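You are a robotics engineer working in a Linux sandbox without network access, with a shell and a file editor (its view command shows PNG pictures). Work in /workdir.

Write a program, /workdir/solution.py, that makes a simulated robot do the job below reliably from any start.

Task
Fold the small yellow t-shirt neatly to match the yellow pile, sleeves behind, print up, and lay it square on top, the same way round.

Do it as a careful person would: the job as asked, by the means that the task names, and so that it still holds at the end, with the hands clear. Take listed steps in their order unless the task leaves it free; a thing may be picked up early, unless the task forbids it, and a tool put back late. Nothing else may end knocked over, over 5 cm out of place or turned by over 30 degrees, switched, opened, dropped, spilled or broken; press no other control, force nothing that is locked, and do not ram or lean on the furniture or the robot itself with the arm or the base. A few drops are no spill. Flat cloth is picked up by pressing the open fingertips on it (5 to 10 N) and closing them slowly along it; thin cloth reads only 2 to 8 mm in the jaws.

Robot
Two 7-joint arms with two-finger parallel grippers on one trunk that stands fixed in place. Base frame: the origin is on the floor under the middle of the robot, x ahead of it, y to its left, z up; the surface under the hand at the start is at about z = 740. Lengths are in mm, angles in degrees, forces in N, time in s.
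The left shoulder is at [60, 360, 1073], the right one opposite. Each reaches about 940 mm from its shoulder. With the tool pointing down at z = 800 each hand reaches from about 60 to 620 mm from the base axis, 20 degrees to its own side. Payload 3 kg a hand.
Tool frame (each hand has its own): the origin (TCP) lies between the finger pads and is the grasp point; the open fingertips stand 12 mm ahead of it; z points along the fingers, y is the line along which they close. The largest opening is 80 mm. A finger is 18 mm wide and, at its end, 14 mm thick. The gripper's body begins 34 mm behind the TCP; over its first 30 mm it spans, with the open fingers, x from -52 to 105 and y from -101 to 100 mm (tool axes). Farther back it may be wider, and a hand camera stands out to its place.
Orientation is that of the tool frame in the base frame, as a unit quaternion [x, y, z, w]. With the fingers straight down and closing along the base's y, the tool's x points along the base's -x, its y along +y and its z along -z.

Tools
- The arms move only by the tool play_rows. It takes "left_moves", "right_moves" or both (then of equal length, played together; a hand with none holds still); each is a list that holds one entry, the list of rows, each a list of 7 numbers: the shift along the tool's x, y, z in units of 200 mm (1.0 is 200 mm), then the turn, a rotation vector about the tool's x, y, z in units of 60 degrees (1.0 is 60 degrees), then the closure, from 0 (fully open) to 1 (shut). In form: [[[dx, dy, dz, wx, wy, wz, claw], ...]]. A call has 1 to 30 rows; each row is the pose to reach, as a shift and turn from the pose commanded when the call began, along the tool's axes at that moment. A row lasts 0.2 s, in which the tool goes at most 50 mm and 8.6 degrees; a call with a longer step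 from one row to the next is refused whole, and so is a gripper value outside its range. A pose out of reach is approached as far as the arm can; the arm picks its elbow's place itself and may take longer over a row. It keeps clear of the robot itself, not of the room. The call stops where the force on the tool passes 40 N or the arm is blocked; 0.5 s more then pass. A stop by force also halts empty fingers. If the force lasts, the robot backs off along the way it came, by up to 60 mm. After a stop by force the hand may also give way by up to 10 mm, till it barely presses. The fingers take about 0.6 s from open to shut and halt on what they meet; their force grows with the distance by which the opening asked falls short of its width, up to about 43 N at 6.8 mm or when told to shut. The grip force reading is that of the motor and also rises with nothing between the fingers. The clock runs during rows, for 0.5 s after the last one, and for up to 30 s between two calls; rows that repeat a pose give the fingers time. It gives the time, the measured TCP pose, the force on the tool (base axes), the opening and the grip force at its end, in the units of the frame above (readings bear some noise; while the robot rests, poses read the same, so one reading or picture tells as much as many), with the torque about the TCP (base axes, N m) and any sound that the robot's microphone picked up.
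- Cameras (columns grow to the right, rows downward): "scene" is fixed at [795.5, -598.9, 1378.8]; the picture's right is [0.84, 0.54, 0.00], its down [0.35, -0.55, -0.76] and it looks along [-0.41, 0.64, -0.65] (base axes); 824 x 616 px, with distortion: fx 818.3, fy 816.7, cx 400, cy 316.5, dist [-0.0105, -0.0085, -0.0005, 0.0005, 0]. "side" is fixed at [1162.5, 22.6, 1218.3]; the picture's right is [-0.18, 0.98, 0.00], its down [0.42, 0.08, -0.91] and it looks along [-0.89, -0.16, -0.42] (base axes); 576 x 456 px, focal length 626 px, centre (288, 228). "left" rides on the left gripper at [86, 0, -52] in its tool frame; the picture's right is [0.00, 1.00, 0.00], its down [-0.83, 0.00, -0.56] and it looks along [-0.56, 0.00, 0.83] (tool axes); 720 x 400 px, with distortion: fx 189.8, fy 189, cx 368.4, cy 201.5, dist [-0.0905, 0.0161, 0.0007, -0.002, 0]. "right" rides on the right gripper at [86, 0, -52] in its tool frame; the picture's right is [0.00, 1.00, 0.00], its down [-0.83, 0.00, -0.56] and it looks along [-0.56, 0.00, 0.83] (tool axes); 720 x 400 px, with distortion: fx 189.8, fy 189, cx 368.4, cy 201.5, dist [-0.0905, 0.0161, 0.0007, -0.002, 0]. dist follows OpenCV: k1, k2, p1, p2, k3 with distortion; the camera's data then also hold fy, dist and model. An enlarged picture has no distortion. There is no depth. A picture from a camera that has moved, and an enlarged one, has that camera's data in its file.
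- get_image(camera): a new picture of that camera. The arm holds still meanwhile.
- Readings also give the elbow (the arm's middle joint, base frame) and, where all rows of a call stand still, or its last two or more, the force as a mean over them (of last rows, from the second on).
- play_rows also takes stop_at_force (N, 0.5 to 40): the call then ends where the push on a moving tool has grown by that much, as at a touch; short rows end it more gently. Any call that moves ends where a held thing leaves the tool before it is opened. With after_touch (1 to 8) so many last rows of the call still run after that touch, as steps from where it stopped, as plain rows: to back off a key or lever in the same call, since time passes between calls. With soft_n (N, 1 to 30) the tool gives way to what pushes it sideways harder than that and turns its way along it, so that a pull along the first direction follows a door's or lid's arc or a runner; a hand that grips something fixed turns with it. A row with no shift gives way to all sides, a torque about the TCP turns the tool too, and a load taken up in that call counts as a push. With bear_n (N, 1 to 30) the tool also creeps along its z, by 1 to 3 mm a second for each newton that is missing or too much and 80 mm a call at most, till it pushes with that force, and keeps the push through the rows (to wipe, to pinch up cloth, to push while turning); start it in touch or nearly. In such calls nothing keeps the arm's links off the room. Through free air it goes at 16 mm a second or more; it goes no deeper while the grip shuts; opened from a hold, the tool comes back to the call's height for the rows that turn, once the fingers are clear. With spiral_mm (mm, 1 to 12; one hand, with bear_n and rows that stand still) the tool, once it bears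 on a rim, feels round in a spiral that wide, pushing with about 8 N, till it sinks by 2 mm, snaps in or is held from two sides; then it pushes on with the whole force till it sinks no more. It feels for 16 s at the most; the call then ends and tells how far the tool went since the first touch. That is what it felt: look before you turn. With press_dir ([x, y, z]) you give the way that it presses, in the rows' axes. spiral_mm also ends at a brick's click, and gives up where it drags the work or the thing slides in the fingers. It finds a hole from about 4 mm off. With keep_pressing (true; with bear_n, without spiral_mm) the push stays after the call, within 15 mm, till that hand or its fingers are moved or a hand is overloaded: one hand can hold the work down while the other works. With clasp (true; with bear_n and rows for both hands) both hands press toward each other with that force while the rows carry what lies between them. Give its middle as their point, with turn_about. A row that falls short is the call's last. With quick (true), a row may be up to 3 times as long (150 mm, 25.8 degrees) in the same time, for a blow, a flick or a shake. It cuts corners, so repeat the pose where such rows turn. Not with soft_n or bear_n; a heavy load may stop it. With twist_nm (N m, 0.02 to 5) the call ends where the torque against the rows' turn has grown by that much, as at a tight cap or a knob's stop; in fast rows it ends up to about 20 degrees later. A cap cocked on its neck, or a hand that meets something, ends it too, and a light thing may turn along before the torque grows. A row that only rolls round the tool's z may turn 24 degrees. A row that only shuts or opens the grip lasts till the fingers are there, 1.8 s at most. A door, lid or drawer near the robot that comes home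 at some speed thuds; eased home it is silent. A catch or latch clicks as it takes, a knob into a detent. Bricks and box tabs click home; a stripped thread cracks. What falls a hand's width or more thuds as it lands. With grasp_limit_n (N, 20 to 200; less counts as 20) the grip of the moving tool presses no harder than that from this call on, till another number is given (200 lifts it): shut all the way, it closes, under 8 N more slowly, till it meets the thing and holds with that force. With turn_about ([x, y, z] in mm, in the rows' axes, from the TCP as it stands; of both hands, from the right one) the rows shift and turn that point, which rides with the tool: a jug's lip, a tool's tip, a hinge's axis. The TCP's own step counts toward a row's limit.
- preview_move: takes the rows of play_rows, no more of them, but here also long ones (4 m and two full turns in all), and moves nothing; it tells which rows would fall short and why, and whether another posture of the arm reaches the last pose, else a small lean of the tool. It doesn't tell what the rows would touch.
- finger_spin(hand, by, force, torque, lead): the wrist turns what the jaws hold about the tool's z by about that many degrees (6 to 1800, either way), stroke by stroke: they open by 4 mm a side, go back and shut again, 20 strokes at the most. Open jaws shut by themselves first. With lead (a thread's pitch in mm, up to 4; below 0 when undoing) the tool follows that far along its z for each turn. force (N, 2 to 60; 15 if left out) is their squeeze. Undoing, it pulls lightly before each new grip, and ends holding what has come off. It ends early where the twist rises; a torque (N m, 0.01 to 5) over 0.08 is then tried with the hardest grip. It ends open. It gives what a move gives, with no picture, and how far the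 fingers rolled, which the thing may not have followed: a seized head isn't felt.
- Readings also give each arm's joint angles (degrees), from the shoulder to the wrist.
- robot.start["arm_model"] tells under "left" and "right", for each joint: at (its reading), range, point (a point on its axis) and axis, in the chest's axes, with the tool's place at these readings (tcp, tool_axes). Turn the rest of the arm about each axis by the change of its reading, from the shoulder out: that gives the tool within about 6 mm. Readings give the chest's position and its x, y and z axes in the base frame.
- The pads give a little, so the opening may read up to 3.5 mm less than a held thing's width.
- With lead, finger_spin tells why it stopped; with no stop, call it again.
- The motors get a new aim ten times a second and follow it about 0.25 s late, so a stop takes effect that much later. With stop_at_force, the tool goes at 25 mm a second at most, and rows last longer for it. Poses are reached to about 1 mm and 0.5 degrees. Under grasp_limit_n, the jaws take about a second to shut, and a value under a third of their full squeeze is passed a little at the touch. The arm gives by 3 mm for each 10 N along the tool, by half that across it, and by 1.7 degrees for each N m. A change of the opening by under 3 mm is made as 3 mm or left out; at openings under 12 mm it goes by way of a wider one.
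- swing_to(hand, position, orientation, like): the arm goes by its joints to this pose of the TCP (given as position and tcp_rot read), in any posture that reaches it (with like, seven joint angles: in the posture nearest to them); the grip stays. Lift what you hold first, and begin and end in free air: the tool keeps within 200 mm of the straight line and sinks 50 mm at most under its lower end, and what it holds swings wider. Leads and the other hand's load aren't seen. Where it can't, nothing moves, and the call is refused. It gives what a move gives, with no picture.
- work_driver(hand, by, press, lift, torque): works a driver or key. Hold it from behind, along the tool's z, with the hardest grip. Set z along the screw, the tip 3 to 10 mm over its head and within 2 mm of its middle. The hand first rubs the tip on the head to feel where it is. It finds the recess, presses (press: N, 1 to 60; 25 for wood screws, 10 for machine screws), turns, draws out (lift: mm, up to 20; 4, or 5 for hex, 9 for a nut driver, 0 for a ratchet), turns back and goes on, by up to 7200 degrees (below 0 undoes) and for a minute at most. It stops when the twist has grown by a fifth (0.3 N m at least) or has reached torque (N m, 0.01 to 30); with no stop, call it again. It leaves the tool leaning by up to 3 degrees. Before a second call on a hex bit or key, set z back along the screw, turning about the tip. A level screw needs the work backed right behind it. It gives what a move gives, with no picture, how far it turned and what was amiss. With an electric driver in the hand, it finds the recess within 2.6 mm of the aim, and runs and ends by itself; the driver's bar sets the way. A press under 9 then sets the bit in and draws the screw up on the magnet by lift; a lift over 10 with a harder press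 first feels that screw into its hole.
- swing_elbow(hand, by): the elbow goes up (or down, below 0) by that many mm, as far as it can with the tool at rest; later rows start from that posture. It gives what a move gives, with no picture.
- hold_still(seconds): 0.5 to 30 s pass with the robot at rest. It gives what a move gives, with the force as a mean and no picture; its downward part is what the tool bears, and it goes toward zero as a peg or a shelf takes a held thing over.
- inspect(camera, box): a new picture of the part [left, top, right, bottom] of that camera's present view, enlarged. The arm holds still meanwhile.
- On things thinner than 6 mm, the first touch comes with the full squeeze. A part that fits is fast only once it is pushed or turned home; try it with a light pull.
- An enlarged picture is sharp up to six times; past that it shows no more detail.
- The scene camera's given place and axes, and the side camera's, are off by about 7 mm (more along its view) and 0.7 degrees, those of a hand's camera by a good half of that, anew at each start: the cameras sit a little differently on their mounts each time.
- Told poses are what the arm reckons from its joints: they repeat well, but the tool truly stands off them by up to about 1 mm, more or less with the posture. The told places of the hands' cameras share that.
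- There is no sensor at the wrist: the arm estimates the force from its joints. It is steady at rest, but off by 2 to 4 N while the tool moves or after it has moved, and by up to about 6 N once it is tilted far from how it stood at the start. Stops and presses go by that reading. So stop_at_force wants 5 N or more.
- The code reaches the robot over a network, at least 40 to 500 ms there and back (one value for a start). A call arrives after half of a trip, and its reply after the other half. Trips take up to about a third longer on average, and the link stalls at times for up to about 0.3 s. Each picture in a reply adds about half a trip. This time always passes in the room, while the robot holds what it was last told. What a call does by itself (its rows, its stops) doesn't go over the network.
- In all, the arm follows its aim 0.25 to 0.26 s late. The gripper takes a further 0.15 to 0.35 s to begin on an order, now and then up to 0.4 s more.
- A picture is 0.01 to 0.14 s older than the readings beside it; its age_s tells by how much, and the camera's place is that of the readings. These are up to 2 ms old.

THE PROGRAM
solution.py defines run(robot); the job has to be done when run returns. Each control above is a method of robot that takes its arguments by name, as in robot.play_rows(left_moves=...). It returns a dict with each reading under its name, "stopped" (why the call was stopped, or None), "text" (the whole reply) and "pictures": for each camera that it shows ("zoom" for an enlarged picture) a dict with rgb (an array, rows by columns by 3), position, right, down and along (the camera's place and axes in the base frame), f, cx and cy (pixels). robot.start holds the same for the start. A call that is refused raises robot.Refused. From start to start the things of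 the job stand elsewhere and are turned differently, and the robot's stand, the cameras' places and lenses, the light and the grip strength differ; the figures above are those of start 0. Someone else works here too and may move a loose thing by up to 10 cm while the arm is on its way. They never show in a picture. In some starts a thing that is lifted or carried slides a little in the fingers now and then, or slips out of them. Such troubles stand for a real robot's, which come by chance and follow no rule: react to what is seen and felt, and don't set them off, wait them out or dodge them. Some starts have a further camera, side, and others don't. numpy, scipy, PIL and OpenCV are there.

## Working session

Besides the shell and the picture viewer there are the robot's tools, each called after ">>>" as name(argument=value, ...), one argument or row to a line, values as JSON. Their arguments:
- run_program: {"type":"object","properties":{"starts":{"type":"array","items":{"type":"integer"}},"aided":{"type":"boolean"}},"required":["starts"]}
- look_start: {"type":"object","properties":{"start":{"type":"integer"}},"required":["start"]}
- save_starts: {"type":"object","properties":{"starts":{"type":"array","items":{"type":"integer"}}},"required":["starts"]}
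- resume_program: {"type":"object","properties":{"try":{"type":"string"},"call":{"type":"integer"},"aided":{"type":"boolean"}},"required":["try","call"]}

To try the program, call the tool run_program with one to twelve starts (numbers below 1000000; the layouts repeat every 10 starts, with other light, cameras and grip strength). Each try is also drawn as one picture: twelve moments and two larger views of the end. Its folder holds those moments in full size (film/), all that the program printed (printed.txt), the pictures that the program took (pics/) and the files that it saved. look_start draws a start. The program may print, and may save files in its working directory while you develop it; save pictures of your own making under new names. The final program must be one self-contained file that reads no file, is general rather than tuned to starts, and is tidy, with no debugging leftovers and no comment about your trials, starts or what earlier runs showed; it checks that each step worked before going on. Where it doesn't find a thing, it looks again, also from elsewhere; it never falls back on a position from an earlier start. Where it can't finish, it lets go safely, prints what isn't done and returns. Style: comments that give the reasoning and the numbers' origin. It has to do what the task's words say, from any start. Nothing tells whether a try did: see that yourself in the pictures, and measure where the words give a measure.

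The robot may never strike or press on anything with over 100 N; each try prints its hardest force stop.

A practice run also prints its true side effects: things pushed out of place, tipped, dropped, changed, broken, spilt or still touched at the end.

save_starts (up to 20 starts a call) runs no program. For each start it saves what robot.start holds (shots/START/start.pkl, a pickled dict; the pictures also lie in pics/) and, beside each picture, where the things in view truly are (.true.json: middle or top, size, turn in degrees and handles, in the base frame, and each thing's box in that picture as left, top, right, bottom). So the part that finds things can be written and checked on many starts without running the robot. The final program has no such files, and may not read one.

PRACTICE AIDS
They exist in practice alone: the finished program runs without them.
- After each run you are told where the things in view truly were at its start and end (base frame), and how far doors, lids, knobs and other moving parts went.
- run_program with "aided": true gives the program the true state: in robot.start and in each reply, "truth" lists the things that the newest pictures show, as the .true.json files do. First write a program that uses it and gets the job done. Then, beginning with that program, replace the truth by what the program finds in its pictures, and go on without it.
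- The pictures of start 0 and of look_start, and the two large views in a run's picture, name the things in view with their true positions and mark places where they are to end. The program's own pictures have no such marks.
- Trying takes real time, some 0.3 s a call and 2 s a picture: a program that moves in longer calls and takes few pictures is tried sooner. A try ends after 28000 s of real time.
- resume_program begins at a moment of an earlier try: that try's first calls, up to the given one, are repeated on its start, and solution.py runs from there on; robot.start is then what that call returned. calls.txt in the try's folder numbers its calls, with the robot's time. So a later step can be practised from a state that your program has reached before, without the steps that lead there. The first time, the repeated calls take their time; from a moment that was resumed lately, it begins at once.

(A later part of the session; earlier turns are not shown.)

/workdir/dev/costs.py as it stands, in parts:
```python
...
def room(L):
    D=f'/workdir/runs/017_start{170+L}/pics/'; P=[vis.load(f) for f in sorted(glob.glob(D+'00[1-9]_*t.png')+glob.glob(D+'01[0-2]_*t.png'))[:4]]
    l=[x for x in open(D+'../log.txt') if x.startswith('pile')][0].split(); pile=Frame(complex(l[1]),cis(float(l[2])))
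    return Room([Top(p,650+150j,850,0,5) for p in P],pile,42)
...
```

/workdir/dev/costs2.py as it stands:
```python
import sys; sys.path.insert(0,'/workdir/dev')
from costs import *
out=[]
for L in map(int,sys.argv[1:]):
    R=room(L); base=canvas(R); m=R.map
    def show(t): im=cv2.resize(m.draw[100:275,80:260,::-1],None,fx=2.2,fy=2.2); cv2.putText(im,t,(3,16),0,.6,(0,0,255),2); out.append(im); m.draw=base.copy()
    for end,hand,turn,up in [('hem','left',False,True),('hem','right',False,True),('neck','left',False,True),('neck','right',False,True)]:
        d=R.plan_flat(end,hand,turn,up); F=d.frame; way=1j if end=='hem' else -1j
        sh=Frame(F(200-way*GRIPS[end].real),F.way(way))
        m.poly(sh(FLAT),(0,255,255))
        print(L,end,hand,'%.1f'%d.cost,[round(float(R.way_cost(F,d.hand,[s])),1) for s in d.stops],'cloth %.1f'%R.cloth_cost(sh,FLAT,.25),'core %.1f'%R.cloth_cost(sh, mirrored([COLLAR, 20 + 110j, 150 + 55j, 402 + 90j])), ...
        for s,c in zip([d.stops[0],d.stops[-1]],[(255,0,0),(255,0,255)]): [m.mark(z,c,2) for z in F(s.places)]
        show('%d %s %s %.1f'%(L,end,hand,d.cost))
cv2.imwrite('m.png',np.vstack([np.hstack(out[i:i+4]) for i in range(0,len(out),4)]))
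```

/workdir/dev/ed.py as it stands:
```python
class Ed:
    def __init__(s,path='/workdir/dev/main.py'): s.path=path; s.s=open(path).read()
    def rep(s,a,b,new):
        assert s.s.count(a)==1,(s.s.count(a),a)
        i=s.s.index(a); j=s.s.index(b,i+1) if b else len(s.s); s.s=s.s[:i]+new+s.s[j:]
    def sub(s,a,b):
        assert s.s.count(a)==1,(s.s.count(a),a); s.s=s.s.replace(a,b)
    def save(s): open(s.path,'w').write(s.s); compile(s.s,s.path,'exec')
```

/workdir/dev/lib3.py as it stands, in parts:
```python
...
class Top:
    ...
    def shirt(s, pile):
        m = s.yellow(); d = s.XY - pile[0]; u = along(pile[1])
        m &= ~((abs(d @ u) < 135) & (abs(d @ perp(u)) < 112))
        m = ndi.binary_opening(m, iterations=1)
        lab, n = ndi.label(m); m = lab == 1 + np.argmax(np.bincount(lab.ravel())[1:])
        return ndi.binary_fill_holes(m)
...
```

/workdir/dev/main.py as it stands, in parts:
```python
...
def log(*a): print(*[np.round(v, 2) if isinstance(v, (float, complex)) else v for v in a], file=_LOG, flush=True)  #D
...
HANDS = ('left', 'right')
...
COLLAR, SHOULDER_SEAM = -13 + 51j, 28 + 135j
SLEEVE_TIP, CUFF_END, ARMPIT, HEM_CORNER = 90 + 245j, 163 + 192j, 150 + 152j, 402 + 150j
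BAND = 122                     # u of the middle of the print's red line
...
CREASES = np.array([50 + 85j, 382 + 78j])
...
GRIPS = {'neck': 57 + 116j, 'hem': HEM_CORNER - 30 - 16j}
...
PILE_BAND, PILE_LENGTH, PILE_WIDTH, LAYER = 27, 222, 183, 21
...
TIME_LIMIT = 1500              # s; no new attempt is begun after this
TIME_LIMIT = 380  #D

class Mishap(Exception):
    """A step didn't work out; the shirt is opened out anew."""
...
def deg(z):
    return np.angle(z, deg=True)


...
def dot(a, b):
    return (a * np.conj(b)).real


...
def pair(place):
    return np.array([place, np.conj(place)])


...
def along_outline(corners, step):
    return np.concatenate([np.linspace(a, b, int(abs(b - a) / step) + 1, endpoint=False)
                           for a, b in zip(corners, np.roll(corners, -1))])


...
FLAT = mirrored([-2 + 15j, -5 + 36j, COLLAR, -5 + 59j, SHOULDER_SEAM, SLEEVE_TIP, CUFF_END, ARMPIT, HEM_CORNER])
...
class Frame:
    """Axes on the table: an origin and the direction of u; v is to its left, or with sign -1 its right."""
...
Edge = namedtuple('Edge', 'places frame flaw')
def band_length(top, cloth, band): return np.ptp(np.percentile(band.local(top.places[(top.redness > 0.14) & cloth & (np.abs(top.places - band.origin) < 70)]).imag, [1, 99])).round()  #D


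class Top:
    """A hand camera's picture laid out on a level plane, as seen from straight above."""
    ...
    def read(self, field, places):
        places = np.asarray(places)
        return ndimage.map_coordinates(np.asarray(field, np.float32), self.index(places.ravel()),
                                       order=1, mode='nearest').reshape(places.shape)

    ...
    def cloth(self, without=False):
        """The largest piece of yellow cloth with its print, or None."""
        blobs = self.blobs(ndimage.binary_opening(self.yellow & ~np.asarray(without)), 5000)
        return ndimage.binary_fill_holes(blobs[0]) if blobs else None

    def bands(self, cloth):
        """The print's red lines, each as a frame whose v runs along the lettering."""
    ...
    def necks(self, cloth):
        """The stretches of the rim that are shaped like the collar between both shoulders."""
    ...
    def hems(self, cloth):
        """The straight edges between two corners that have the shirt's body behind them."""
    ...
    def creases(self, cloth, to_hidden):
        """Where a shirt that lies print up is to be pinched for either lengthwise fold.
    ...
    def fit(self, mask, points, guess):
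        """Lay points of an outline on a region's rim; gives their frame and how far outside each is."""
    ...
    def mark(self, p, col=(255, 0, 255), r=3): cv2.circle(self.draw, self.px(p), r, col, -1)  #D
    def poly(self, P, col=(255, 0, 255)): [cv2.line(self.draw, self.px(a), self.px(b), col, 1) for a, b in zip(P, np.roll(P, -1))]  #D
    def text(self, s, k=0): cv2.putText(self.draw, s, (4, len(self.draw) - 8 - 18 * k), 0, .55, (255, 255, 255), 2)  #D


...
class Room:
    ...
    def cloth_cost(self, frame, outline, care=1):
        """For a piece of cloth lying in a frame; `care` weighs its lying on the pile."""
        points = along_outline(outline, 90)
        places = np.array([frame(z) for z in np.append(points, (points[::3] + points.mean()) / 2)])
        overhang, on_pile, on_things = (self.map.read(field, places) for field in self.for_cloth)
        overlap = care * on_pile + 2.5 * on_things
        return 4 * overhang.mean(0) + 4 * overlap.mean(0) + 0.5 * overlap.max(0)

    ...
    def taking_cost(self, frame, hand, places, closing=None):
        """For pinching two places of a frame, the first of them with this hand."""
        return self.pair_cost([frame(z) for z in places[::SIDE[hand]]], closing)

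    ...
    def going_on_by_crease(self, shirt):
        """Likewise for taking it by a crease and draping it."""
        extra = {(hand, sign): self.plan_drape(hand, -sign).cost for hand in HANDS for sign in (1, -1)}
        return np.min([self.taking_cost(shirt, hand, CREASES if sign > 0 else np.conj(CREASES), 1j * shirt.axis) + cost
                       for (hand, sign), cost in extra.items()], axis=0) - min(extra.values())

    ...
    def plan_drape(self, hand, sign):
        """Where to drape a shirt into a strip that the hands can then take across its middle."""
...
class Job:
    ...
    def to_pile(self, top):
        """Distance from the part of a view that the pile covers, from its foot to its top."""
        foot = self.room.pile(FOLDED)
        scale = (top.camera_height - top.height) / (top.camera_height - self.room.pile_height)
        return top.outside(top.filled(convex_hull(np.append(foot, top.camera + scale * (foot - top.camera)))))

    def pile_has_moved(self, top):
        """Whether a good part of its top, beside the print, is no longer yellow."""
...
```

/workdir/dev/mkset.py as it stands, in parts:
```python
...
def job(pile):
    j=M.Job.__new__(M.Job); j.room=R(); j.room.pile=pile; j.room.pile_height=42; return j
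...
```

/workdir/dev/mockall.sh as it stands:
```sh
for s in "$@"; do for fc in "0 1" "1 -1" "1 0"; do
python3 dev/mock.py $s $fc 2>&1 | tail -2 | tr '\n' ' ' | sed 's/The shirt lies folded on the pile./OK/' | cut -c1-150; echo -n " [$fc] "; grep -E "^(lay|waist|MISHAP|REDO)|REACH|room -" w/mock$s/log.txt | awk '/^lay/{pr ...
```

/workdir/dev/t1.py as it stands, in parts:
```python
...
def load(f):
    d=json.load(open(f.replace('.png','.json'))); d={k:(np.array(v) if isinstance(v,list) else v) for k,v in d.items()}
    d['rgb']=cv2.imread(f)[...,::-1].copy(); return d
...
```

View /workdir/w/m.png

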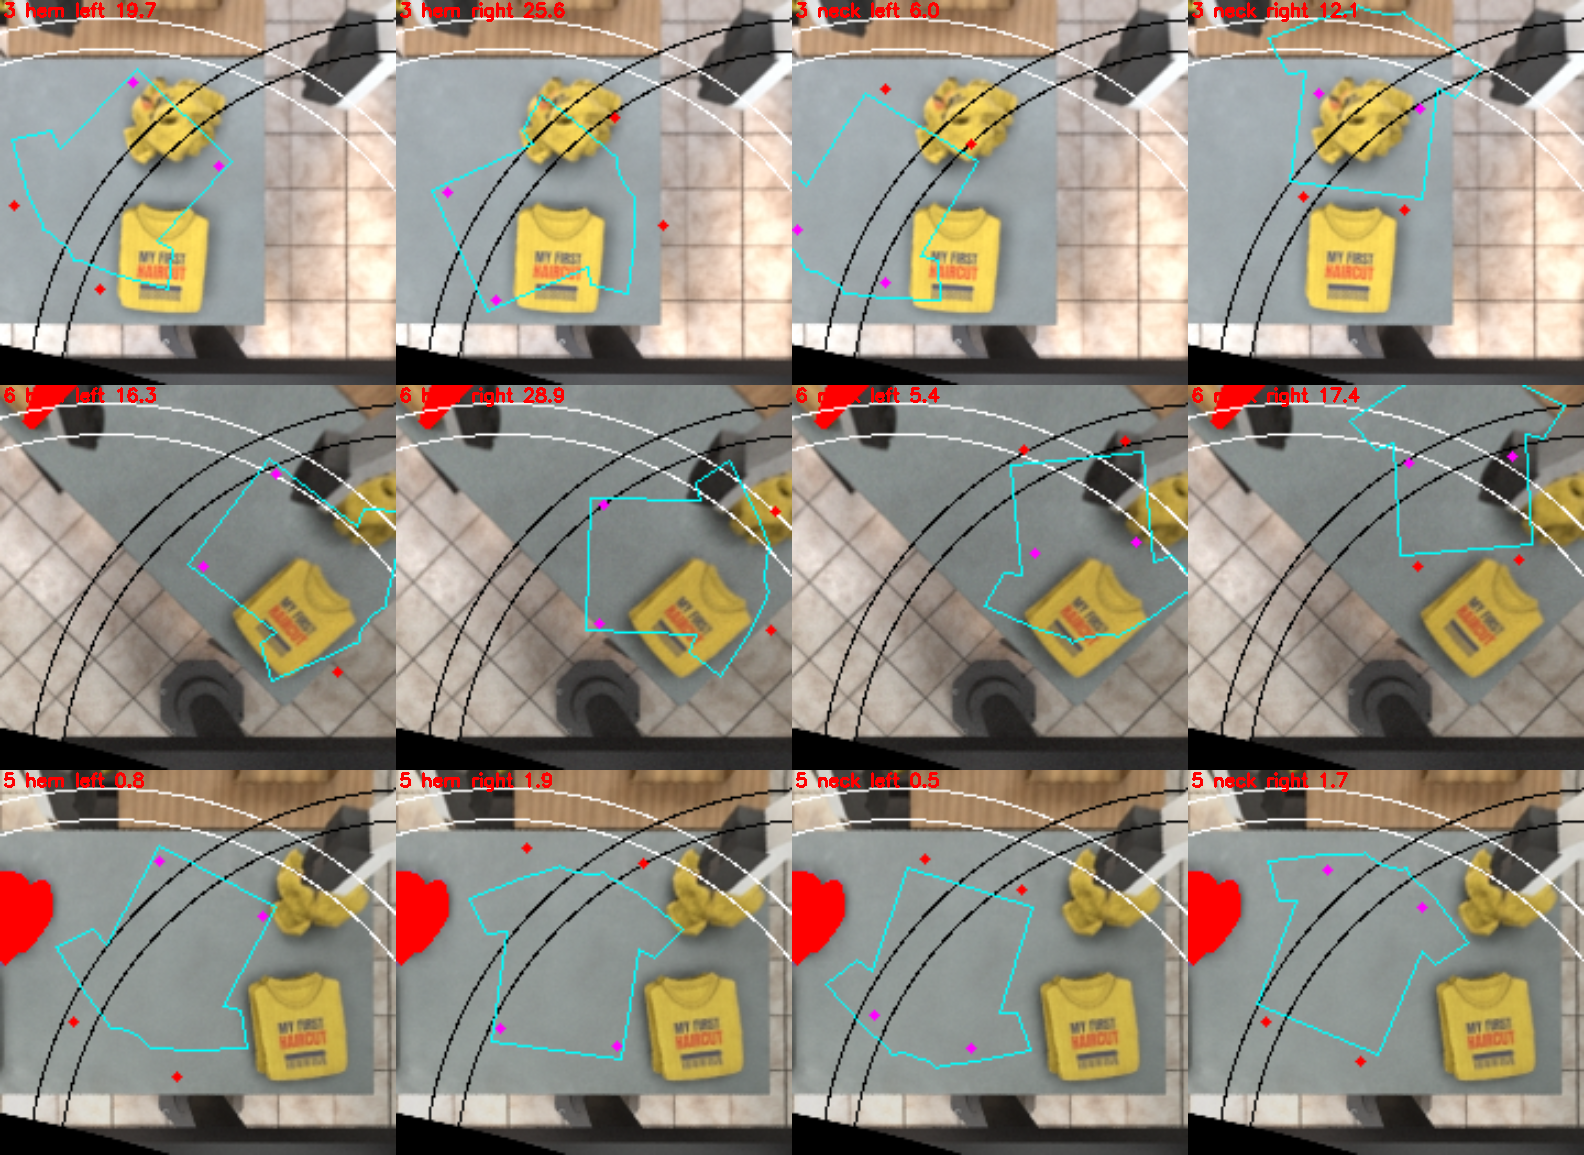

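```bash
cd /workdir; cat > /tmp/e.py <<'EOF'
from ed import Ed
e=Ed()
e.rep("    def creases(self","    def fit(self",'''    def creases(self, cloth, to_pile):
        """Where a shirt that lies print up is to be pinched for either lengthwise fold.

        Only the neck, the hem and the side by that fold have to lie flat; flaws are 1 at their limits.
        What lies on the pile can't be made out, which is all right for anything but the fold's two ends.
        """
        found, outside, points = [], self.outside(cloth), along_outline(FLAT, 8)
        neck, hem = (points.real < 22) & (points.imag > -60), (points.real > 400) & (points.imag > 0) & (points.imag < 120)
        seam = (points.real > 195) & (points.real < 370) & (points.imag > 0)
        for band, sign in product(self.bands(cloth | (to_pile < 25))[:2], (1, -1)):
            axis = band.axis * np.sign(dot(band.axis, self.places[cloth].mean() - band.origin))
            frame = Frame(band.origin - BAND * axis, axis, sign)
            for _ in range(2):
                shown = self.read(to_pile, frame(points)) > 10
                frame, _ = self.fit(cloth, points[shown & (neck | hem | seam)], frame)
            if shown[(neck | hem) & (points.imag > 40)].mean() < 0.8:
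                continue
            misses, level = self.read(outside, frame(points)), self.read(to_pile, band(pair(50j))).min() > 0
            shift, slant = level * (frame.local(band.origin) - BAND), deg((band.axis / frame.axis) ** 2) / 2
            flaws = (np.abs(misses[neck & shown]).mean() / 7, np.abs(misses * shown)[seam].max() / 20,
                     np.abs(misses * shown)[hem].max() / 18, abs(shift.real) / 18, abs(shift.imag) / 14,
                     abs(slant) / (10 if level else 25), abs(frame(BAND) - band.origin) / 50)
            # The fold at the neck goes by the print as well, and the fingers must stay on the hem.
            places = CREASES + [0.5j * shift.imag, -np.median(misses[hem & shown])]
            log('CREASE', sign, 'shift', shift, 'flaws', np.array(flaws), 'band', band_length(self, cloth | (to_pile < 25), band), 'level', level); self.poly(frame(points[neck | hem | seam]), (255, 0, 255) if sign > 0 else (0, 255, 255)); [self.mark(z, (255, 0, 255) if sign > 0 else (0, 255, 255)) for z in frame(places)]; self.text('%.1f' % max(flaws), sign > 0)  #D
            if self.read(outside, frame(places)).max() < -10:
                found.append(Edge(frame(places), frame, max(flaws)))
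        return found

''')
e.rep("    def going_on_by_crease(","    @lru_cache\n    def plan_flat",'''    def going_on_by_crease(self, shirt):
        """Likewise for taking it by a crease, whose ends have to be seen, and draping it."""
        extra, costs = {(hand, sign): self.plan_drape(hand, -sign).cost for hand in HANDS for sign in (1, -1)}, []
        for sign in (1, -1):
            side = Frame(shirt.origin, shirt.axis, sign)
            ends = sum(self.cloth_cost(side, np.array(end)) for end in ([COLLAR, SHOULDER_SEAM], [402 + 40j, HEM_CORNER]))
            costs += [self.taking_cost(side, hand, CREASES, 1j * side.axis) + ends / 2 + extra[hand, sign] for hand in HANDS]
        return np.min(costs, axis=0) - min(extra.values())

''')
e.rep('''            # A sleeve or a side may lie on the pile''','''        # The grip at +v comes''','''            return self.going_on_by_crease(shirt)
''')
e.sub("200 + way * (FLAT - GRIPS[end].real), 0.25, sequel,","200 + way * (FLAT - GRIPS[end].real), 0.4, sequel,")
e.rep("    def pile_has_moved(","        # The pile's lower shirts",'''    def pile_has_moved(self, top):
        """Whether a good part of where its top was is no longer yellow cloth."""
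        rise = (self.room.pile_height - 5 - top.height) / (top.camera_height - top.height)
        local = self.room.pile.local(top.places + rise * (top.camera - top.places))
        within = (np.abs(local.real) < PILE_LENGTH / 2 - 15) & (np.abs(local.imag) < PILE_WIDTH / 2 - 12)
        self._miss = (within & top.seen & ~ndimage.binary_fill_holes(top.yellow | ~top.seen)).sum() * top.mm ** 2  #D
        return (within & ~ndimage.binary_fill_holes(top.yellow | ~top.seen)).sum() * top.mm ** 2 > 1500

    def shirt_in(self, top):
        # A hand that holds the shirt may hide the pile, and right after a survey there is no news.
        if self.room.last_plan and not self.arms.holding and self.pile_has_moved(top):
            save('moved', top.draw)  #D
            raise Mishap('the pile has been moved')
''')
e.save()
EOF
PYTHONPATH=/workdir/dev python3 /tmp/e.py; sed -i 's/print(L,end,hand.*/print(L,end,hand,"%.1f"%d.cost,[round(float(R.way_cost(F,d.hand,[s])),1) for s in d.stops],"cloth %.1f"%R.cloth_cost(sh,FLAT,.4),"next %.1f"%(R.going_on_by_crease(sh) if end=="hem" else R.going_on_by_hem(sh,up)))/' dev/costs2.py; python3 dev/costs2.py 3 6 4
```

```text
3 hem left 15.1 [1.6, 1.6, 2.1, 2.3] cloth 6.7 next 3.7
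3 hem right 18.9 [0.2, 0.2, 704.9, 8.7] cloth 3.1 next 6.9
3 neck left 6.3 [0.2, 0.2, 0.1, 1.3] cloth 5.6 next 1.0
3 neck right 10.0 [0.1, 0.1, 0.2, 0.6] cloth 13.6 next 4.9
6 hem left 8.4 [0.5, 0.6, 0.9, 0.9] cloth 5.5 next 1.5
6 hem right 23.3 [5.6, 2.6, 326.1, 12.4] cloth 4.2 next 0.2
6 neck left 5.6 [0.2, 0.2, 0.1, 0.9] cloth 5.1 next 0.5
6 neck right 19.7 [0.1, 0.1, 0.2, 0.4] cloth 0.8 next 15.5
4 hem left 5.5 [0.5, 0.5, 0.5, 0.7] cloth 1.3 next 2.9
4 hem right 3.8 [0.1, 0.1, 0.9, 0.5] cloth 0.4 next 2.9
4 neck left 2.5 [0.1, 0.1, 0.3, 0.4] cloth 0.1 next 1.8
4 neck right 0.9 [0.4, 0.4, 0.2, 0.2] cloth 0.1 next 0.3
```

View /workdir/w/m.png

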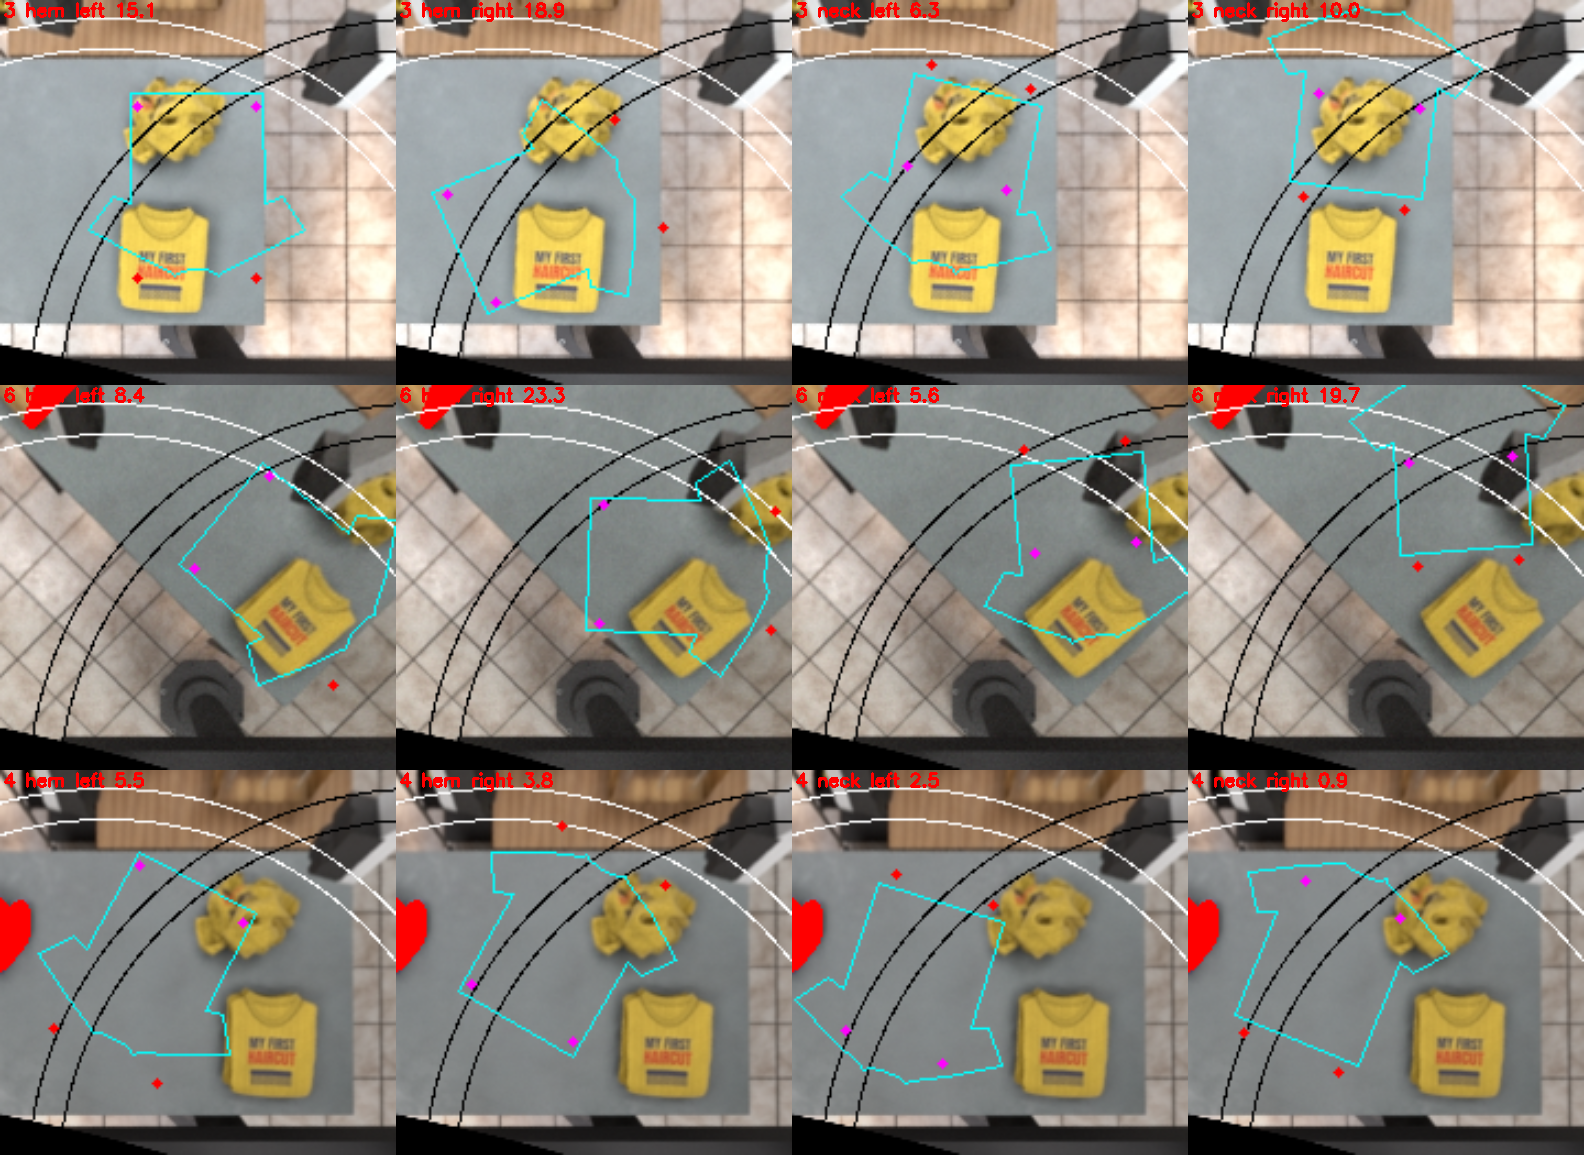

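```bash
cd /workdir; (bash dev/mockall.sh 43 41 44 47 49 > w/a.txt 2>&1 &) ; bash dev/mockall.sh 46 45 48 40 42; sleep 25; cat w/a.txt
```

```text
OK 46 cpu 18.1 robot 164 
 [0 1] ends 8.11 l 1 v-340.0 s0.0; neck 5.6 r -1 v-375.0 s-140.0; hem 8.07 r 1 v-415.0 s0.0; drape 4.57 r 1 v-250.0 s-235.0; waist cost 2.82; 
OK 46 cpu 19.3 robot 162 
 [1 -1] ends 8.11 l 1 v-340.0 s0.0; neck 20.73 r 1 v-375.0 s-140.0; hem 24.09 l 1 v-390.0 s0.0; drape 4.57 r 1 v-250.0 s-235.0; waist cost 2.82; 
OK 46 cpu 11.0 robot 144 
 [1 0] ends 8.11 l 1 v-340.0 s0.0; hem 8.07 r 1 v-415.0 s0.0; drape 4.57 r 1 v-250.0 s-235.0; waist cost 2.82; 
OK 45 cpu 14.4 robot 166 
 [0 1] ends 1.51 l -1 v-340.0 s0.0; neck 1.87 l -1 v-375.0 s0.0; hem 2.12 l 1 v-415.0 s0.0; drape 1.64 l -1 v-250.0 s-235.0; waist cost 0.42; 
OK 45 cpu 14.8 robot 166 
 [1 -1] ends 1.51 l -1 v-340.0 s0.0; neck 0.52 l 1 v-375.0 s0.0; hem 0.81 r 1 v-415.0 s0.0; drape 1.4 l 1 v-250.0 s-235.0; waist cost 0.44; 
OK 45 cpu 16.1 robot 164 
 [1 0] ends 1.51 l -1 v-340.0 s0.0; hem 0.81 l -1 v-415.0 s0.0; hem 2.12 r -1 v-415.0 s0.0; drape 1.64 l -1 v-250.0 s-235.0; waist cost 0.42; 
OK 48 cpu 18.9 robot 162 
 [0 1] ends 1.5 l -1 v-340.0 s0.0; neck 0.98 l -1 v-375.0 s0.0; hem 3.65 l 1 v-415.0 s0.0; drape 4.54 r -1 v-250.0 s-235.0; waist cost 3.14; 
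OK 48 cpu 20.9 robot 166 
 [1 -1] ends 1.5 l -1 v-340.0 s0.0; neck 5.08 l 1 v-375.0 s0.0; hem 7.9 r 1 v-415.0 s0.0; drape 6.21 l 1 v-250.0 s-235.0; waist cost 1.16; 
OK 48 cpu 11.5 robot 138 
 [1 0] ends 1.5 l -1 v-340.0 s0.0; hem 3.65 l 1 v-415.0 s0.0; drape 4.54 r -1 v-250.0 s-235.0; waist cost 3.14; 
OK 40 cpu 16.0 robot 165 
 [0 1] ends 1.36 l -1 v-340.0 s0.0; neck 0.67 l -1 v-375.0 s0.0; hem 1.01 l 1 v-415.0 s0.0; drape 1.26 r -1 v-250.0 s-235.0; waist cost 0.67; 
OK 40 cpu 18.1 robot 174 
 [1 -1] ends 1.36 l -1 v-340.0 s0.0; neck 0.79 l 1 v-375.0 s0.0; hem 1.27 r 1 v-415.0 s0.0; drape 0.88 l 1 v-250.0 s-235.0; waist cost 0.33; 
OK 40 cpu 9.5 robot 144 
 [1 0] ends 1.36 l -1 v-340.0 s0.0; hem 1.01 l 1 v-415.0 s0.0; drape 1.26 r -1 v-250.0 s-235.0; waist cost 0.67; 
OK 42 cpu 19.0 robot 168 
 [0 1] ends 1.97 l -1 v-340.0 s0.0; neck 0.93 l -1 v-375.0 s0.0; hem 3.56 l 1 v-415.0 s0.0; drape 4.5 r -1 v-250.0 s-235.0; waist cost 2.84; 
OK 42 cpu 19.9 robot 174 
 [1 -1] ends 1.97 l -1 v-340.0 s0.0; neck 3.1 l 1 v-375.0 s0.0; hem 5.8 r 1 v-415.0 s0.0; drape 4.84 l 1 v-250.0 s-235.0; waist cost 0.97; 
OK 42 cpu 11.1 robot 144 
 [1 0] ends 1.97 l -1 v-340.0 s0.0; hem 3.56 l 1 v-415.0 s0.0; drape 4.5 r -1 v-250.0 s-235.0; waist cost 2.84; 
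OK 43 cpu 18.6 robot 169 
 [0 1] ends 10.35 l 1 v-340.0 s0.0; neck 6.32 r -1 v-375.0 s-140.0; hem 14.37 r 1 v-390.0 s0.0; drape 7.91 l 1 v-250.0 s-235.0; waist cost 2.46; 
OK 43 cpu 19.5 robot 173 
 [1 -1] ends 10.35 l 1 v-340.0 s0.0; neck 8.18 r 1 v-375.0 s-140.0; hem 16.45 l 1 v-415.0 s0.0; drape 12.16 r 1 v-250.0 s-235.0; waist cost 2.93; 
OK 43 cpu 11.3 robot 145 
 [1 0] ends 10.35 l 1 v-340.0 s0.0; hem 14.37 r 1 v-390.0 s0.0; drape 7.91 l 1 v-250.0 s-235.0; waist cost 2.46; 
OK 41 cpu 16.9 robot 162 
 [0 1] ends 2.04 l -1 v-340.0 s0.0; neck 0.81 l -1 v-375.0 s0.0; hem 2.65 l 1 v-415.0 s0.0; drape 3.32 r -1 v-250.0 s-235.0; waist cost 2.12; 
OK 41 cpu 19.3 robot 164 
 [1 -1] ends 2.04 l -1 v-340.0 s0.0; neck 1.33 l 1 v-375.0 s0.0; hem 3.19 r 1 v-415.0 s0.0; drape 2.64 l 1 v-250.0 s-235.0; waist cost 0.75; 
OK 41 cpu 10.3 robot 139 
 [1 0] ends 2.04 l -1 v-340.0 s0.0; hem 2.65 l 1 v-415.0 s0.0; drape 3.32 r -1 v-250.0 s-235.0; waist cost 2.12; 
OK 44 cpu 20.0 robot 160 
 [0 1] ends 1.87 l -1 v-340.0 s0.0; neck 0.87 l -1 v-375.0 s0.0; hem 3.83 l 1 v-415.0 s0.0; drape 4.81 r -1 v-250.0 s-235.0; waist cost 3.15; 
OK 44 cpu 20.4 robot 166 
 [1 -1] ends 1.87 l -1 v-340.0 s0.0; neck 2.12 l 1 v-375.0 s0.0; hem 5.14 r 1 v-415.0 s0.0; drape 4.37 l 1 v-250.0 s-235.0; waist cost 0.79; 
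OK 44 cpu 12.1 robot 136 
 [1 0] ends 1.87 l -1 v-340.0 s0.0; hem 3.83 l 1 v-415.0 s0.0; drape 4.81 r -1 v-250.0 s-235.0; waist cost 3.15; 
OK 47 cpu 16.5 robot 175 
 [0 1] ends 1.26 l 1 v-340.0 s0.0; neck 1.42 r -1 v-375.0 s0.0; hem 1.47 r 1 v-415.0 s0.0; drape 0.76 l -1 v-250.0 s-235.0; waist cost 0.31; 
OK 47 cpu 22.7 robot 176 
 [1 -1] ends 1.26 l 1 v-340.0 s0.0; neck 1.42 l 1 v-375.0 s0.0; hem 1.47 r 1 v-415.0 s0.0; drape 0.76 l -1 v-250.0 s-235.0; waist cost 0.31; 
OK 47 cpu 18.7 robot 178 
 [1 0] ends 1.26 l 1 v-340.0 s0.0; hem 0.62 r -1 v-415.0 s0.0; hem 1.47 l -1 v-415.0 s0.0; drape 0.76 l -1 v-250.0 s-235.0; waist cost 0.31; 
OK 49 cpu 15.3 robot 164 
 [0 1] ends 1.0 l -1 v-340.0 s0.0; neck 0.55 l -1 v-375.0 s0.0; hem 0.88 l 1 v-415.0 s0.0; drape 1.13 r -1 v-250.0 s-235.0; waist cost 0.38; 
OK 49 cpu 15.7 robot 172 
 [1 -1] ends 1.0 l -1 v-340.0 s0.0; neck 0.54 l 1 v-375.0 s0.0; hem 0.97 r 1 v-415.0 s0.0; drape 0.76 l 1 v-250.0 s-235.0; waist cost 0.31; 
OK 49 cpu 9.1 robot 145 
 [1 0] ends 1.0 l -1 v-340.0 s0.0; hem 0.88 l 1 v-415.0 s0.0; drape 1.13 r -1 v-250.0 s-235.0; waist cost 0.38; 
```

```bash
cd /workdir; sed -i 's/^TIME_LIMIT = 380  #D/TIME_LIMIT = 400  #D/' dev/main.py; cat dev/tcrease.py | head -30; cat dev/mkset.py | head -40
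```

```text
import sys,os,pickle; sys.path.insert(0,'/workdir/dev')
from mkset import *
for s in pickle.load(open('/workdir/w/set_%s.pkl'%sys.argv[1],'rb')):
    if s['h']<500: continue
    t=Top(vis.load(s['f']),s['mid'],380,4,1.5); j=job(Frame(*s['pile'])); c=t.cloth(without=j.pile_in(t,20)); T=s['truth']
    H=[(round(h.flaw,1),int(min(np.abs(h.places-T[:2]).max(),np.abs(h.places[::-1]-T[:2]).max()))) for h in t.hems(c)]
    C=[round(x.flaw,1) for x in t.creases(c,j.pile_in(t,20))]
    face=np.sign(((T[1]-T[0])/(T[4]-T[:2].mean())).imag)
    S=[(round(x.flaw),int(t.print_up(x.frame,c))) for x in t.sides(c) if x.flaw<17]
    if (H and min(H)[0]<14) or (C and min(C)<3): print(s['name'],'hems',H,'creases',C,S)
import sys,os,glob,pickle,ast; sys.path.insert(0,'/workdir/dev'); os.chdir('/workdir/w')
import numpy as np, vis, main as M
from main import *
class R: pass
def job(pile):
    j=M.Job.__new__(M.Job); j.room=R(); j.room.pile=pile; j.room.pile_height=42; return j
if __name__=='__main__':
  S=[]
  for d in sorted(sum([glob.glob(f'/workdir/runs/{r}_*') for r in sys.argv[1:]],[])):
    L=open(d+'/log.txt').read().split('\n'); l=[x for x in L if x.startswith('pile')][0].split(); pile=Frame(complex(l[1]),cis(float(l[2])))
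    T=[ast.literal_eval(x[9:]) for x in L if x.startswith('   truth')]; last=None
    for f in sorted(glob.glob(d+'/pics/*zoom.png')):
        p=vis.load(f); h=p['position'][2]-740
        if not (500<h<545 or 425<h<436 or 450<h<470): continue
        t=Top(p,600+100j,650,4,5); c=t.cloth(without=job(pile).pile_in(t,20))
        if c is None: continue
        mid=t.places[c].mean(); t=Top(p,mid,380,4,1.5); c=t.cloth(without=job(pile).pile_in(t,20))
        if c is None: continue
        o=t.outside(c); P=[np.array([complex(*q[:2]) for q in x['own_corners']+[x['neck']]]) for x in T]
        k=int(np.argmin([np.maximum(t.read(o,q),0).sum()+np.abs(t.read(o,q)).min()+.3*abs(q.mean()-mid)+.15*np.abs(t.read(o,q)).mean() for q in P]))
        if last==tuple(P[k]): continue
        last=tuple(P[k]); S.append(dict(f=f,name=d.split('start')[1]+'-'+os.path.basename(f)[:3],mid=mid,pile=(pile.origin,pile.axis),truth=P[k],h=h))
  pickle.dump(S,open('/workdir/w/set_%s.pkl'%'_'.join(sys.argv[1:]),'wb')); print(len(S))
```

```bash
cd /workdir; cat > dev/tcrease.py <<'EOF'
import sys,os,pickle; sys.path.insert(0,'/workdir/dev')
from mkset import *
for s in pickle.load(open('/workdir/w/set_%s.pkl'%sys.argv[1],'rb')):
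    if s['h']<500: continue
    t=Top(vis.load(s['f']),s['mid'],380,4,1.5); j=job(Frame(*s['pile'])); j.room.last_plan=None; T=s['truth']
    try: c=j.shirt_in(t)
    except Mishap: continue
    moved=j.pile_has_moved(t)
    C=[round(x.flaw,1) for x in t.creases(c,j.to_pile(t))]
    N=[round(x.flaw,1) for x in t.necks(c) if x.flaw<5]
    print(s['name'],'moved',moved,int(j._miss),'creases',C,'necks',N, 'hems',[round(h.flaw) for h in t.hems(c)])
EOF
python3 dev/tcrease.py 017 2>&1 | sed 's/np.float64//g' | cut -c1-140
```

```text
170-042 moved False 36 creases [(7.3), (4.6)] necks [(3.5), (1.2), (5.0)] hems [9]
170-066 moved True 6336 creases [np.float32(1.3), (7.2), (6.5)] necks [(3.6), (1.2), (4.1), (5.0)] hems [17, 16]
170-086 moved True 6606 creases [(6.8), np.float32(2.9), (3.7)] necks [(4.2), (4.9), (4.9), (4.2)] hems [17, 6, 12]
170-110 moved True 6783 creases [] necks [(1.3), (4.6), (4.9), (4.9)] hems [14]
170-131 moved True 4783 creases [] necks [(3.6), (1.4), (4.2), (4.4)] hems [9]
170-157 moved False 114 creases [] necks [(4.7)] hems []
170-187 moved True 3739 creases [] necks [(4.9)] hems [12, 9]
171-042 moved False 47 creases [] necks [(4.5), (1.4), (4.7), (4.5)] hems [12]
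171-053 moved False 0 creases [(5.9)] necks [(3.0), (1.5), (4.0)] hems [9]
171-068 moved True 3834 creases [(6.6), np.float32(2.0), np.float32(2.8)] necks [(4.8), (4.3), (1.6), (3.5)] hems [13, 5, 16]
171-079 moved False 24 creases [np.float32(0.8), (2.4)] necks [(4.6), (4.2), (4.3), (3.8), (4.9), (5.0)] hems [25, 3, 18]
172-043 moved False 40 creases [] necks [(4.9), (4.9)] hems [9, 14, 4]
172-062 moved False 40 creases [np.float32(4.4), (6.6), np.float32(0.8), np.float32(0.5)] necks [(4.6), (4.5), (4.7), (4.4), (1.9)] hems [20
173-039 moved False 4 creases [np.float32(5.3)] necks [(4.3), (4.2)] hems [10, 7, 6]
173-073 moved False 36 creases [] necks [(4.7), (4.6)] hems []
173-151 moved False 0 creases [] necks [(2.3), (4.5)] hems []
173-169 moved False 123 creases [] necks [(4.9), (5.0)] hems [9, 11, 4]
174-043 moved False 74 creases [] necks [(4.3)] hems [8, 8, 5]
174-053 moved False 94 creases [(6.8)] necks [(4.5), (4.7), (4.5), (4.1), (4.2), (4.3), (4.5)] hems []
174-072 moved True 7699 creases [(5.3), (5.9)] necks [(3.8), (1.3), (3.6)] hems [3, 19]
174-083 moved False 11 creases [np.float32(5.2), (6.4), np.float32(1.7), np.float32(1.9)] necks [(5.0), (4.7), (4.4)] hems [3, 18, 18]
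175-040 moved False 299 creases [(7.9), (6.2)] necks [(4.5), (1.6), (3.5), (4.8)] hems [12]
175-065 moved True 7578 creases [np.float32(6.0), (6.2), np.float32(2.6), np.float32(2.5)] necks [(4.9), (1.4), (4.3), (5.0), (4.0)] hems [1
175-104 moved False 324 creases [(6.6)] necks [(4.9), (1.5), (4.6), (4.5)] hems []
175-123 moved True 7843 creases [] necks [(5.0), (4.7), (5.0)] hems [11]
175-141 moved False 297 creases [(6.5), (6.5)] necks [(5.0), (3.8), (1.4), (4.8), (4.4)] hems [13]
176-036 moved True 5796 creases [(6.2), (4.9)] necks [(4.6)] hems []
176-055 moved True 3766 creases [] necks [(3.9), (4.9), (4.7)] hems [12]
176-080 moved True 3541 creases [(6.1), (4.1), (5.0)] necks [(4.4), (1.6), (4.6), (4.8)] hems []
176-097 moved False 51 creases [(5.5), (5.0)] necks [(4.8), (3.7), (4.3), (4.6)] hems [6, 12, 11]
176-116 moved True 3624 creases [(4.5), (4.7)] necks [(4.5), (4.6), (1.5), (4.0)] hems [11]
176-132 moved False 2 creases [] necks [(4.4), (3.8)] hems [8, 17, 12]
176-151 moved True 3564 creases [(4.6), (5.5), np.float32(3.7), (4.4)] necks [(4.6), (4.9), (3.9), (4.3), (3.5), (3.5)] hems [10]
177-044 moved False 96 creases [(6.3)] necks [] hems [3, 13]
177-058 moved False 108 creases [(7.0), (6.5), (0.6), (0.5)] necks [(4.8), (5.0), (4.9), (4.4), (2.3)] hems [19, 4, 19]
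178-037 moved False 0 creases [(8.9)] necks [(4.3)] hems [8, 3, 8]
178-059 moved False 110 creases [] necks [(4.4), (4.9), (4.8), (3.9), (1.4)] hems [4]
178-104 moved False 15 creases [(6.1), (3.4)] necks [(3.9), (5.0), (4.5), (3.7)] hems [9]
178-122 moved False 29 creases [(5.8), np.float32(3.3)] necks [(3.5), (3.5), (1.3), (4.9), (4.4)] hems [12]
178-148 moved False 51 creases [] necks [(4.7), (4.4), (3.7), (3.8)] hems [8]
178-178 moved False 31 creases [(6.1)] necks [(2.1), (4.3), (4.6)] hems []
179-066 moved True 7364 creases [(8.3)] necks [(4.7), (4.9), (4.7)] hems [10]
181-037 moved False 99 creases [] necks [(4.7), (1.2), (4.3)] hems [8]
181-060 moved False 94 creases [(3.7)] necks [(3.5), (1.4)] hems [12]
181-081 moved True 4160 creases [(6.9)] necks [(3.9), (2.1), (3.9), (4.0), (4.9)] hems [9, 10]
181-101 moved True 4178 creases [(7.1), (6.5), np.float32(1.0), np.float32(1.8)] necks [(4.2), (1.6), (3.9), (4.0)] hems [16, 6, 18]
187-044 moved False 202 creases [(6.5), (3.3), (3.9)] necks [(3.1), (2.1), (3.7), (4.9)] hems [9]
187-062 moved False 92 creases [np.float32(1.8), (1.8)] necks [(4.3), (3.8), (1.2), (3.7), (4.9), (4.8)] hems [16, 5, 18]
```

```bash
cd /workdir; cat > /tmp/e.py <<'EOF'
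from ed import Ed
e=Ed()
e.rep("    def pile_has_moved(","    def shirt_in(",'''    def pile_has_moved(self, top):
        """Whether a good part of its top, beside the print, is no longer yellow cloth."""
        rise = (self.room.pile_height - 5 - top.height) / (top.camera_height - top.height)
        local = self.room.pile.local(top.places + rise * (top.camera - top.places))
        plain = (np.abs(local.real) < PILE_LENGTH / 2 - 15) & (np.abs(local.imag) < PILE_WIDTH / 2 - 12)
        plain &= ((np.abs(local.imag) > 64) | (local.real < -45)) & top.seen
        self._miss = (plain & ~ndimage.binary_fill_holes(top.yellow)).sum() * top.mm ** 2  #D
        return (plain & ~ndimage.binary_fill_holes(top.yellow)).sum() * top.mm ** 2 > 1500

''')
e.save()
EOF
PYTHONPATH=/workdir/dev python3 /tmp/e.py; python3 dev/tcrease.py 017 2>&1 | awk '{printf "%s:%s:%s ", $1,substr($3,1,1),$4}'; echo; python3 dev/mock.py 46 0 1 | tail -2; cp dev/main.py solution.py
```

```text
170-042:F:36 170-066:F:33 170-086:F:27 170-110:F:18 170-131:F:27 170-157:F:114 170-187:F:13 171-042:F:47 171-053:F:0 171-068:F:0 171-079:F:24 172-043:F:40 172-062:F:40 173-039:F:4 173-073:F:36 173-151:F:0 173-169:F:123 174-043:F:74 174-053:F:94 174-072:F:0 174-083:F:11 175-040:F:299 175-065:F:20 175-104:F:324 175-123:F:49 175-141:F:297 176-036:F:99 176-055:F:83 176-080:F:94 176-097:F:51 176-116:F:99 176-132:F:2 176-151:F:92 177-044:F:96 177-058:F:108 178-037:F:0 178-059:F:110 178-104:F:15 178-122:F:29 178-148:F:51 178-178:F:31 179-066:F:0 181-037:F:99 181-060:F:94 181-081:F:0 181-101:F:0 187-044:F:202 187-062:F:92 
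The shirt lies folded on the pile.
46 cpu 18.3 robot 164
```

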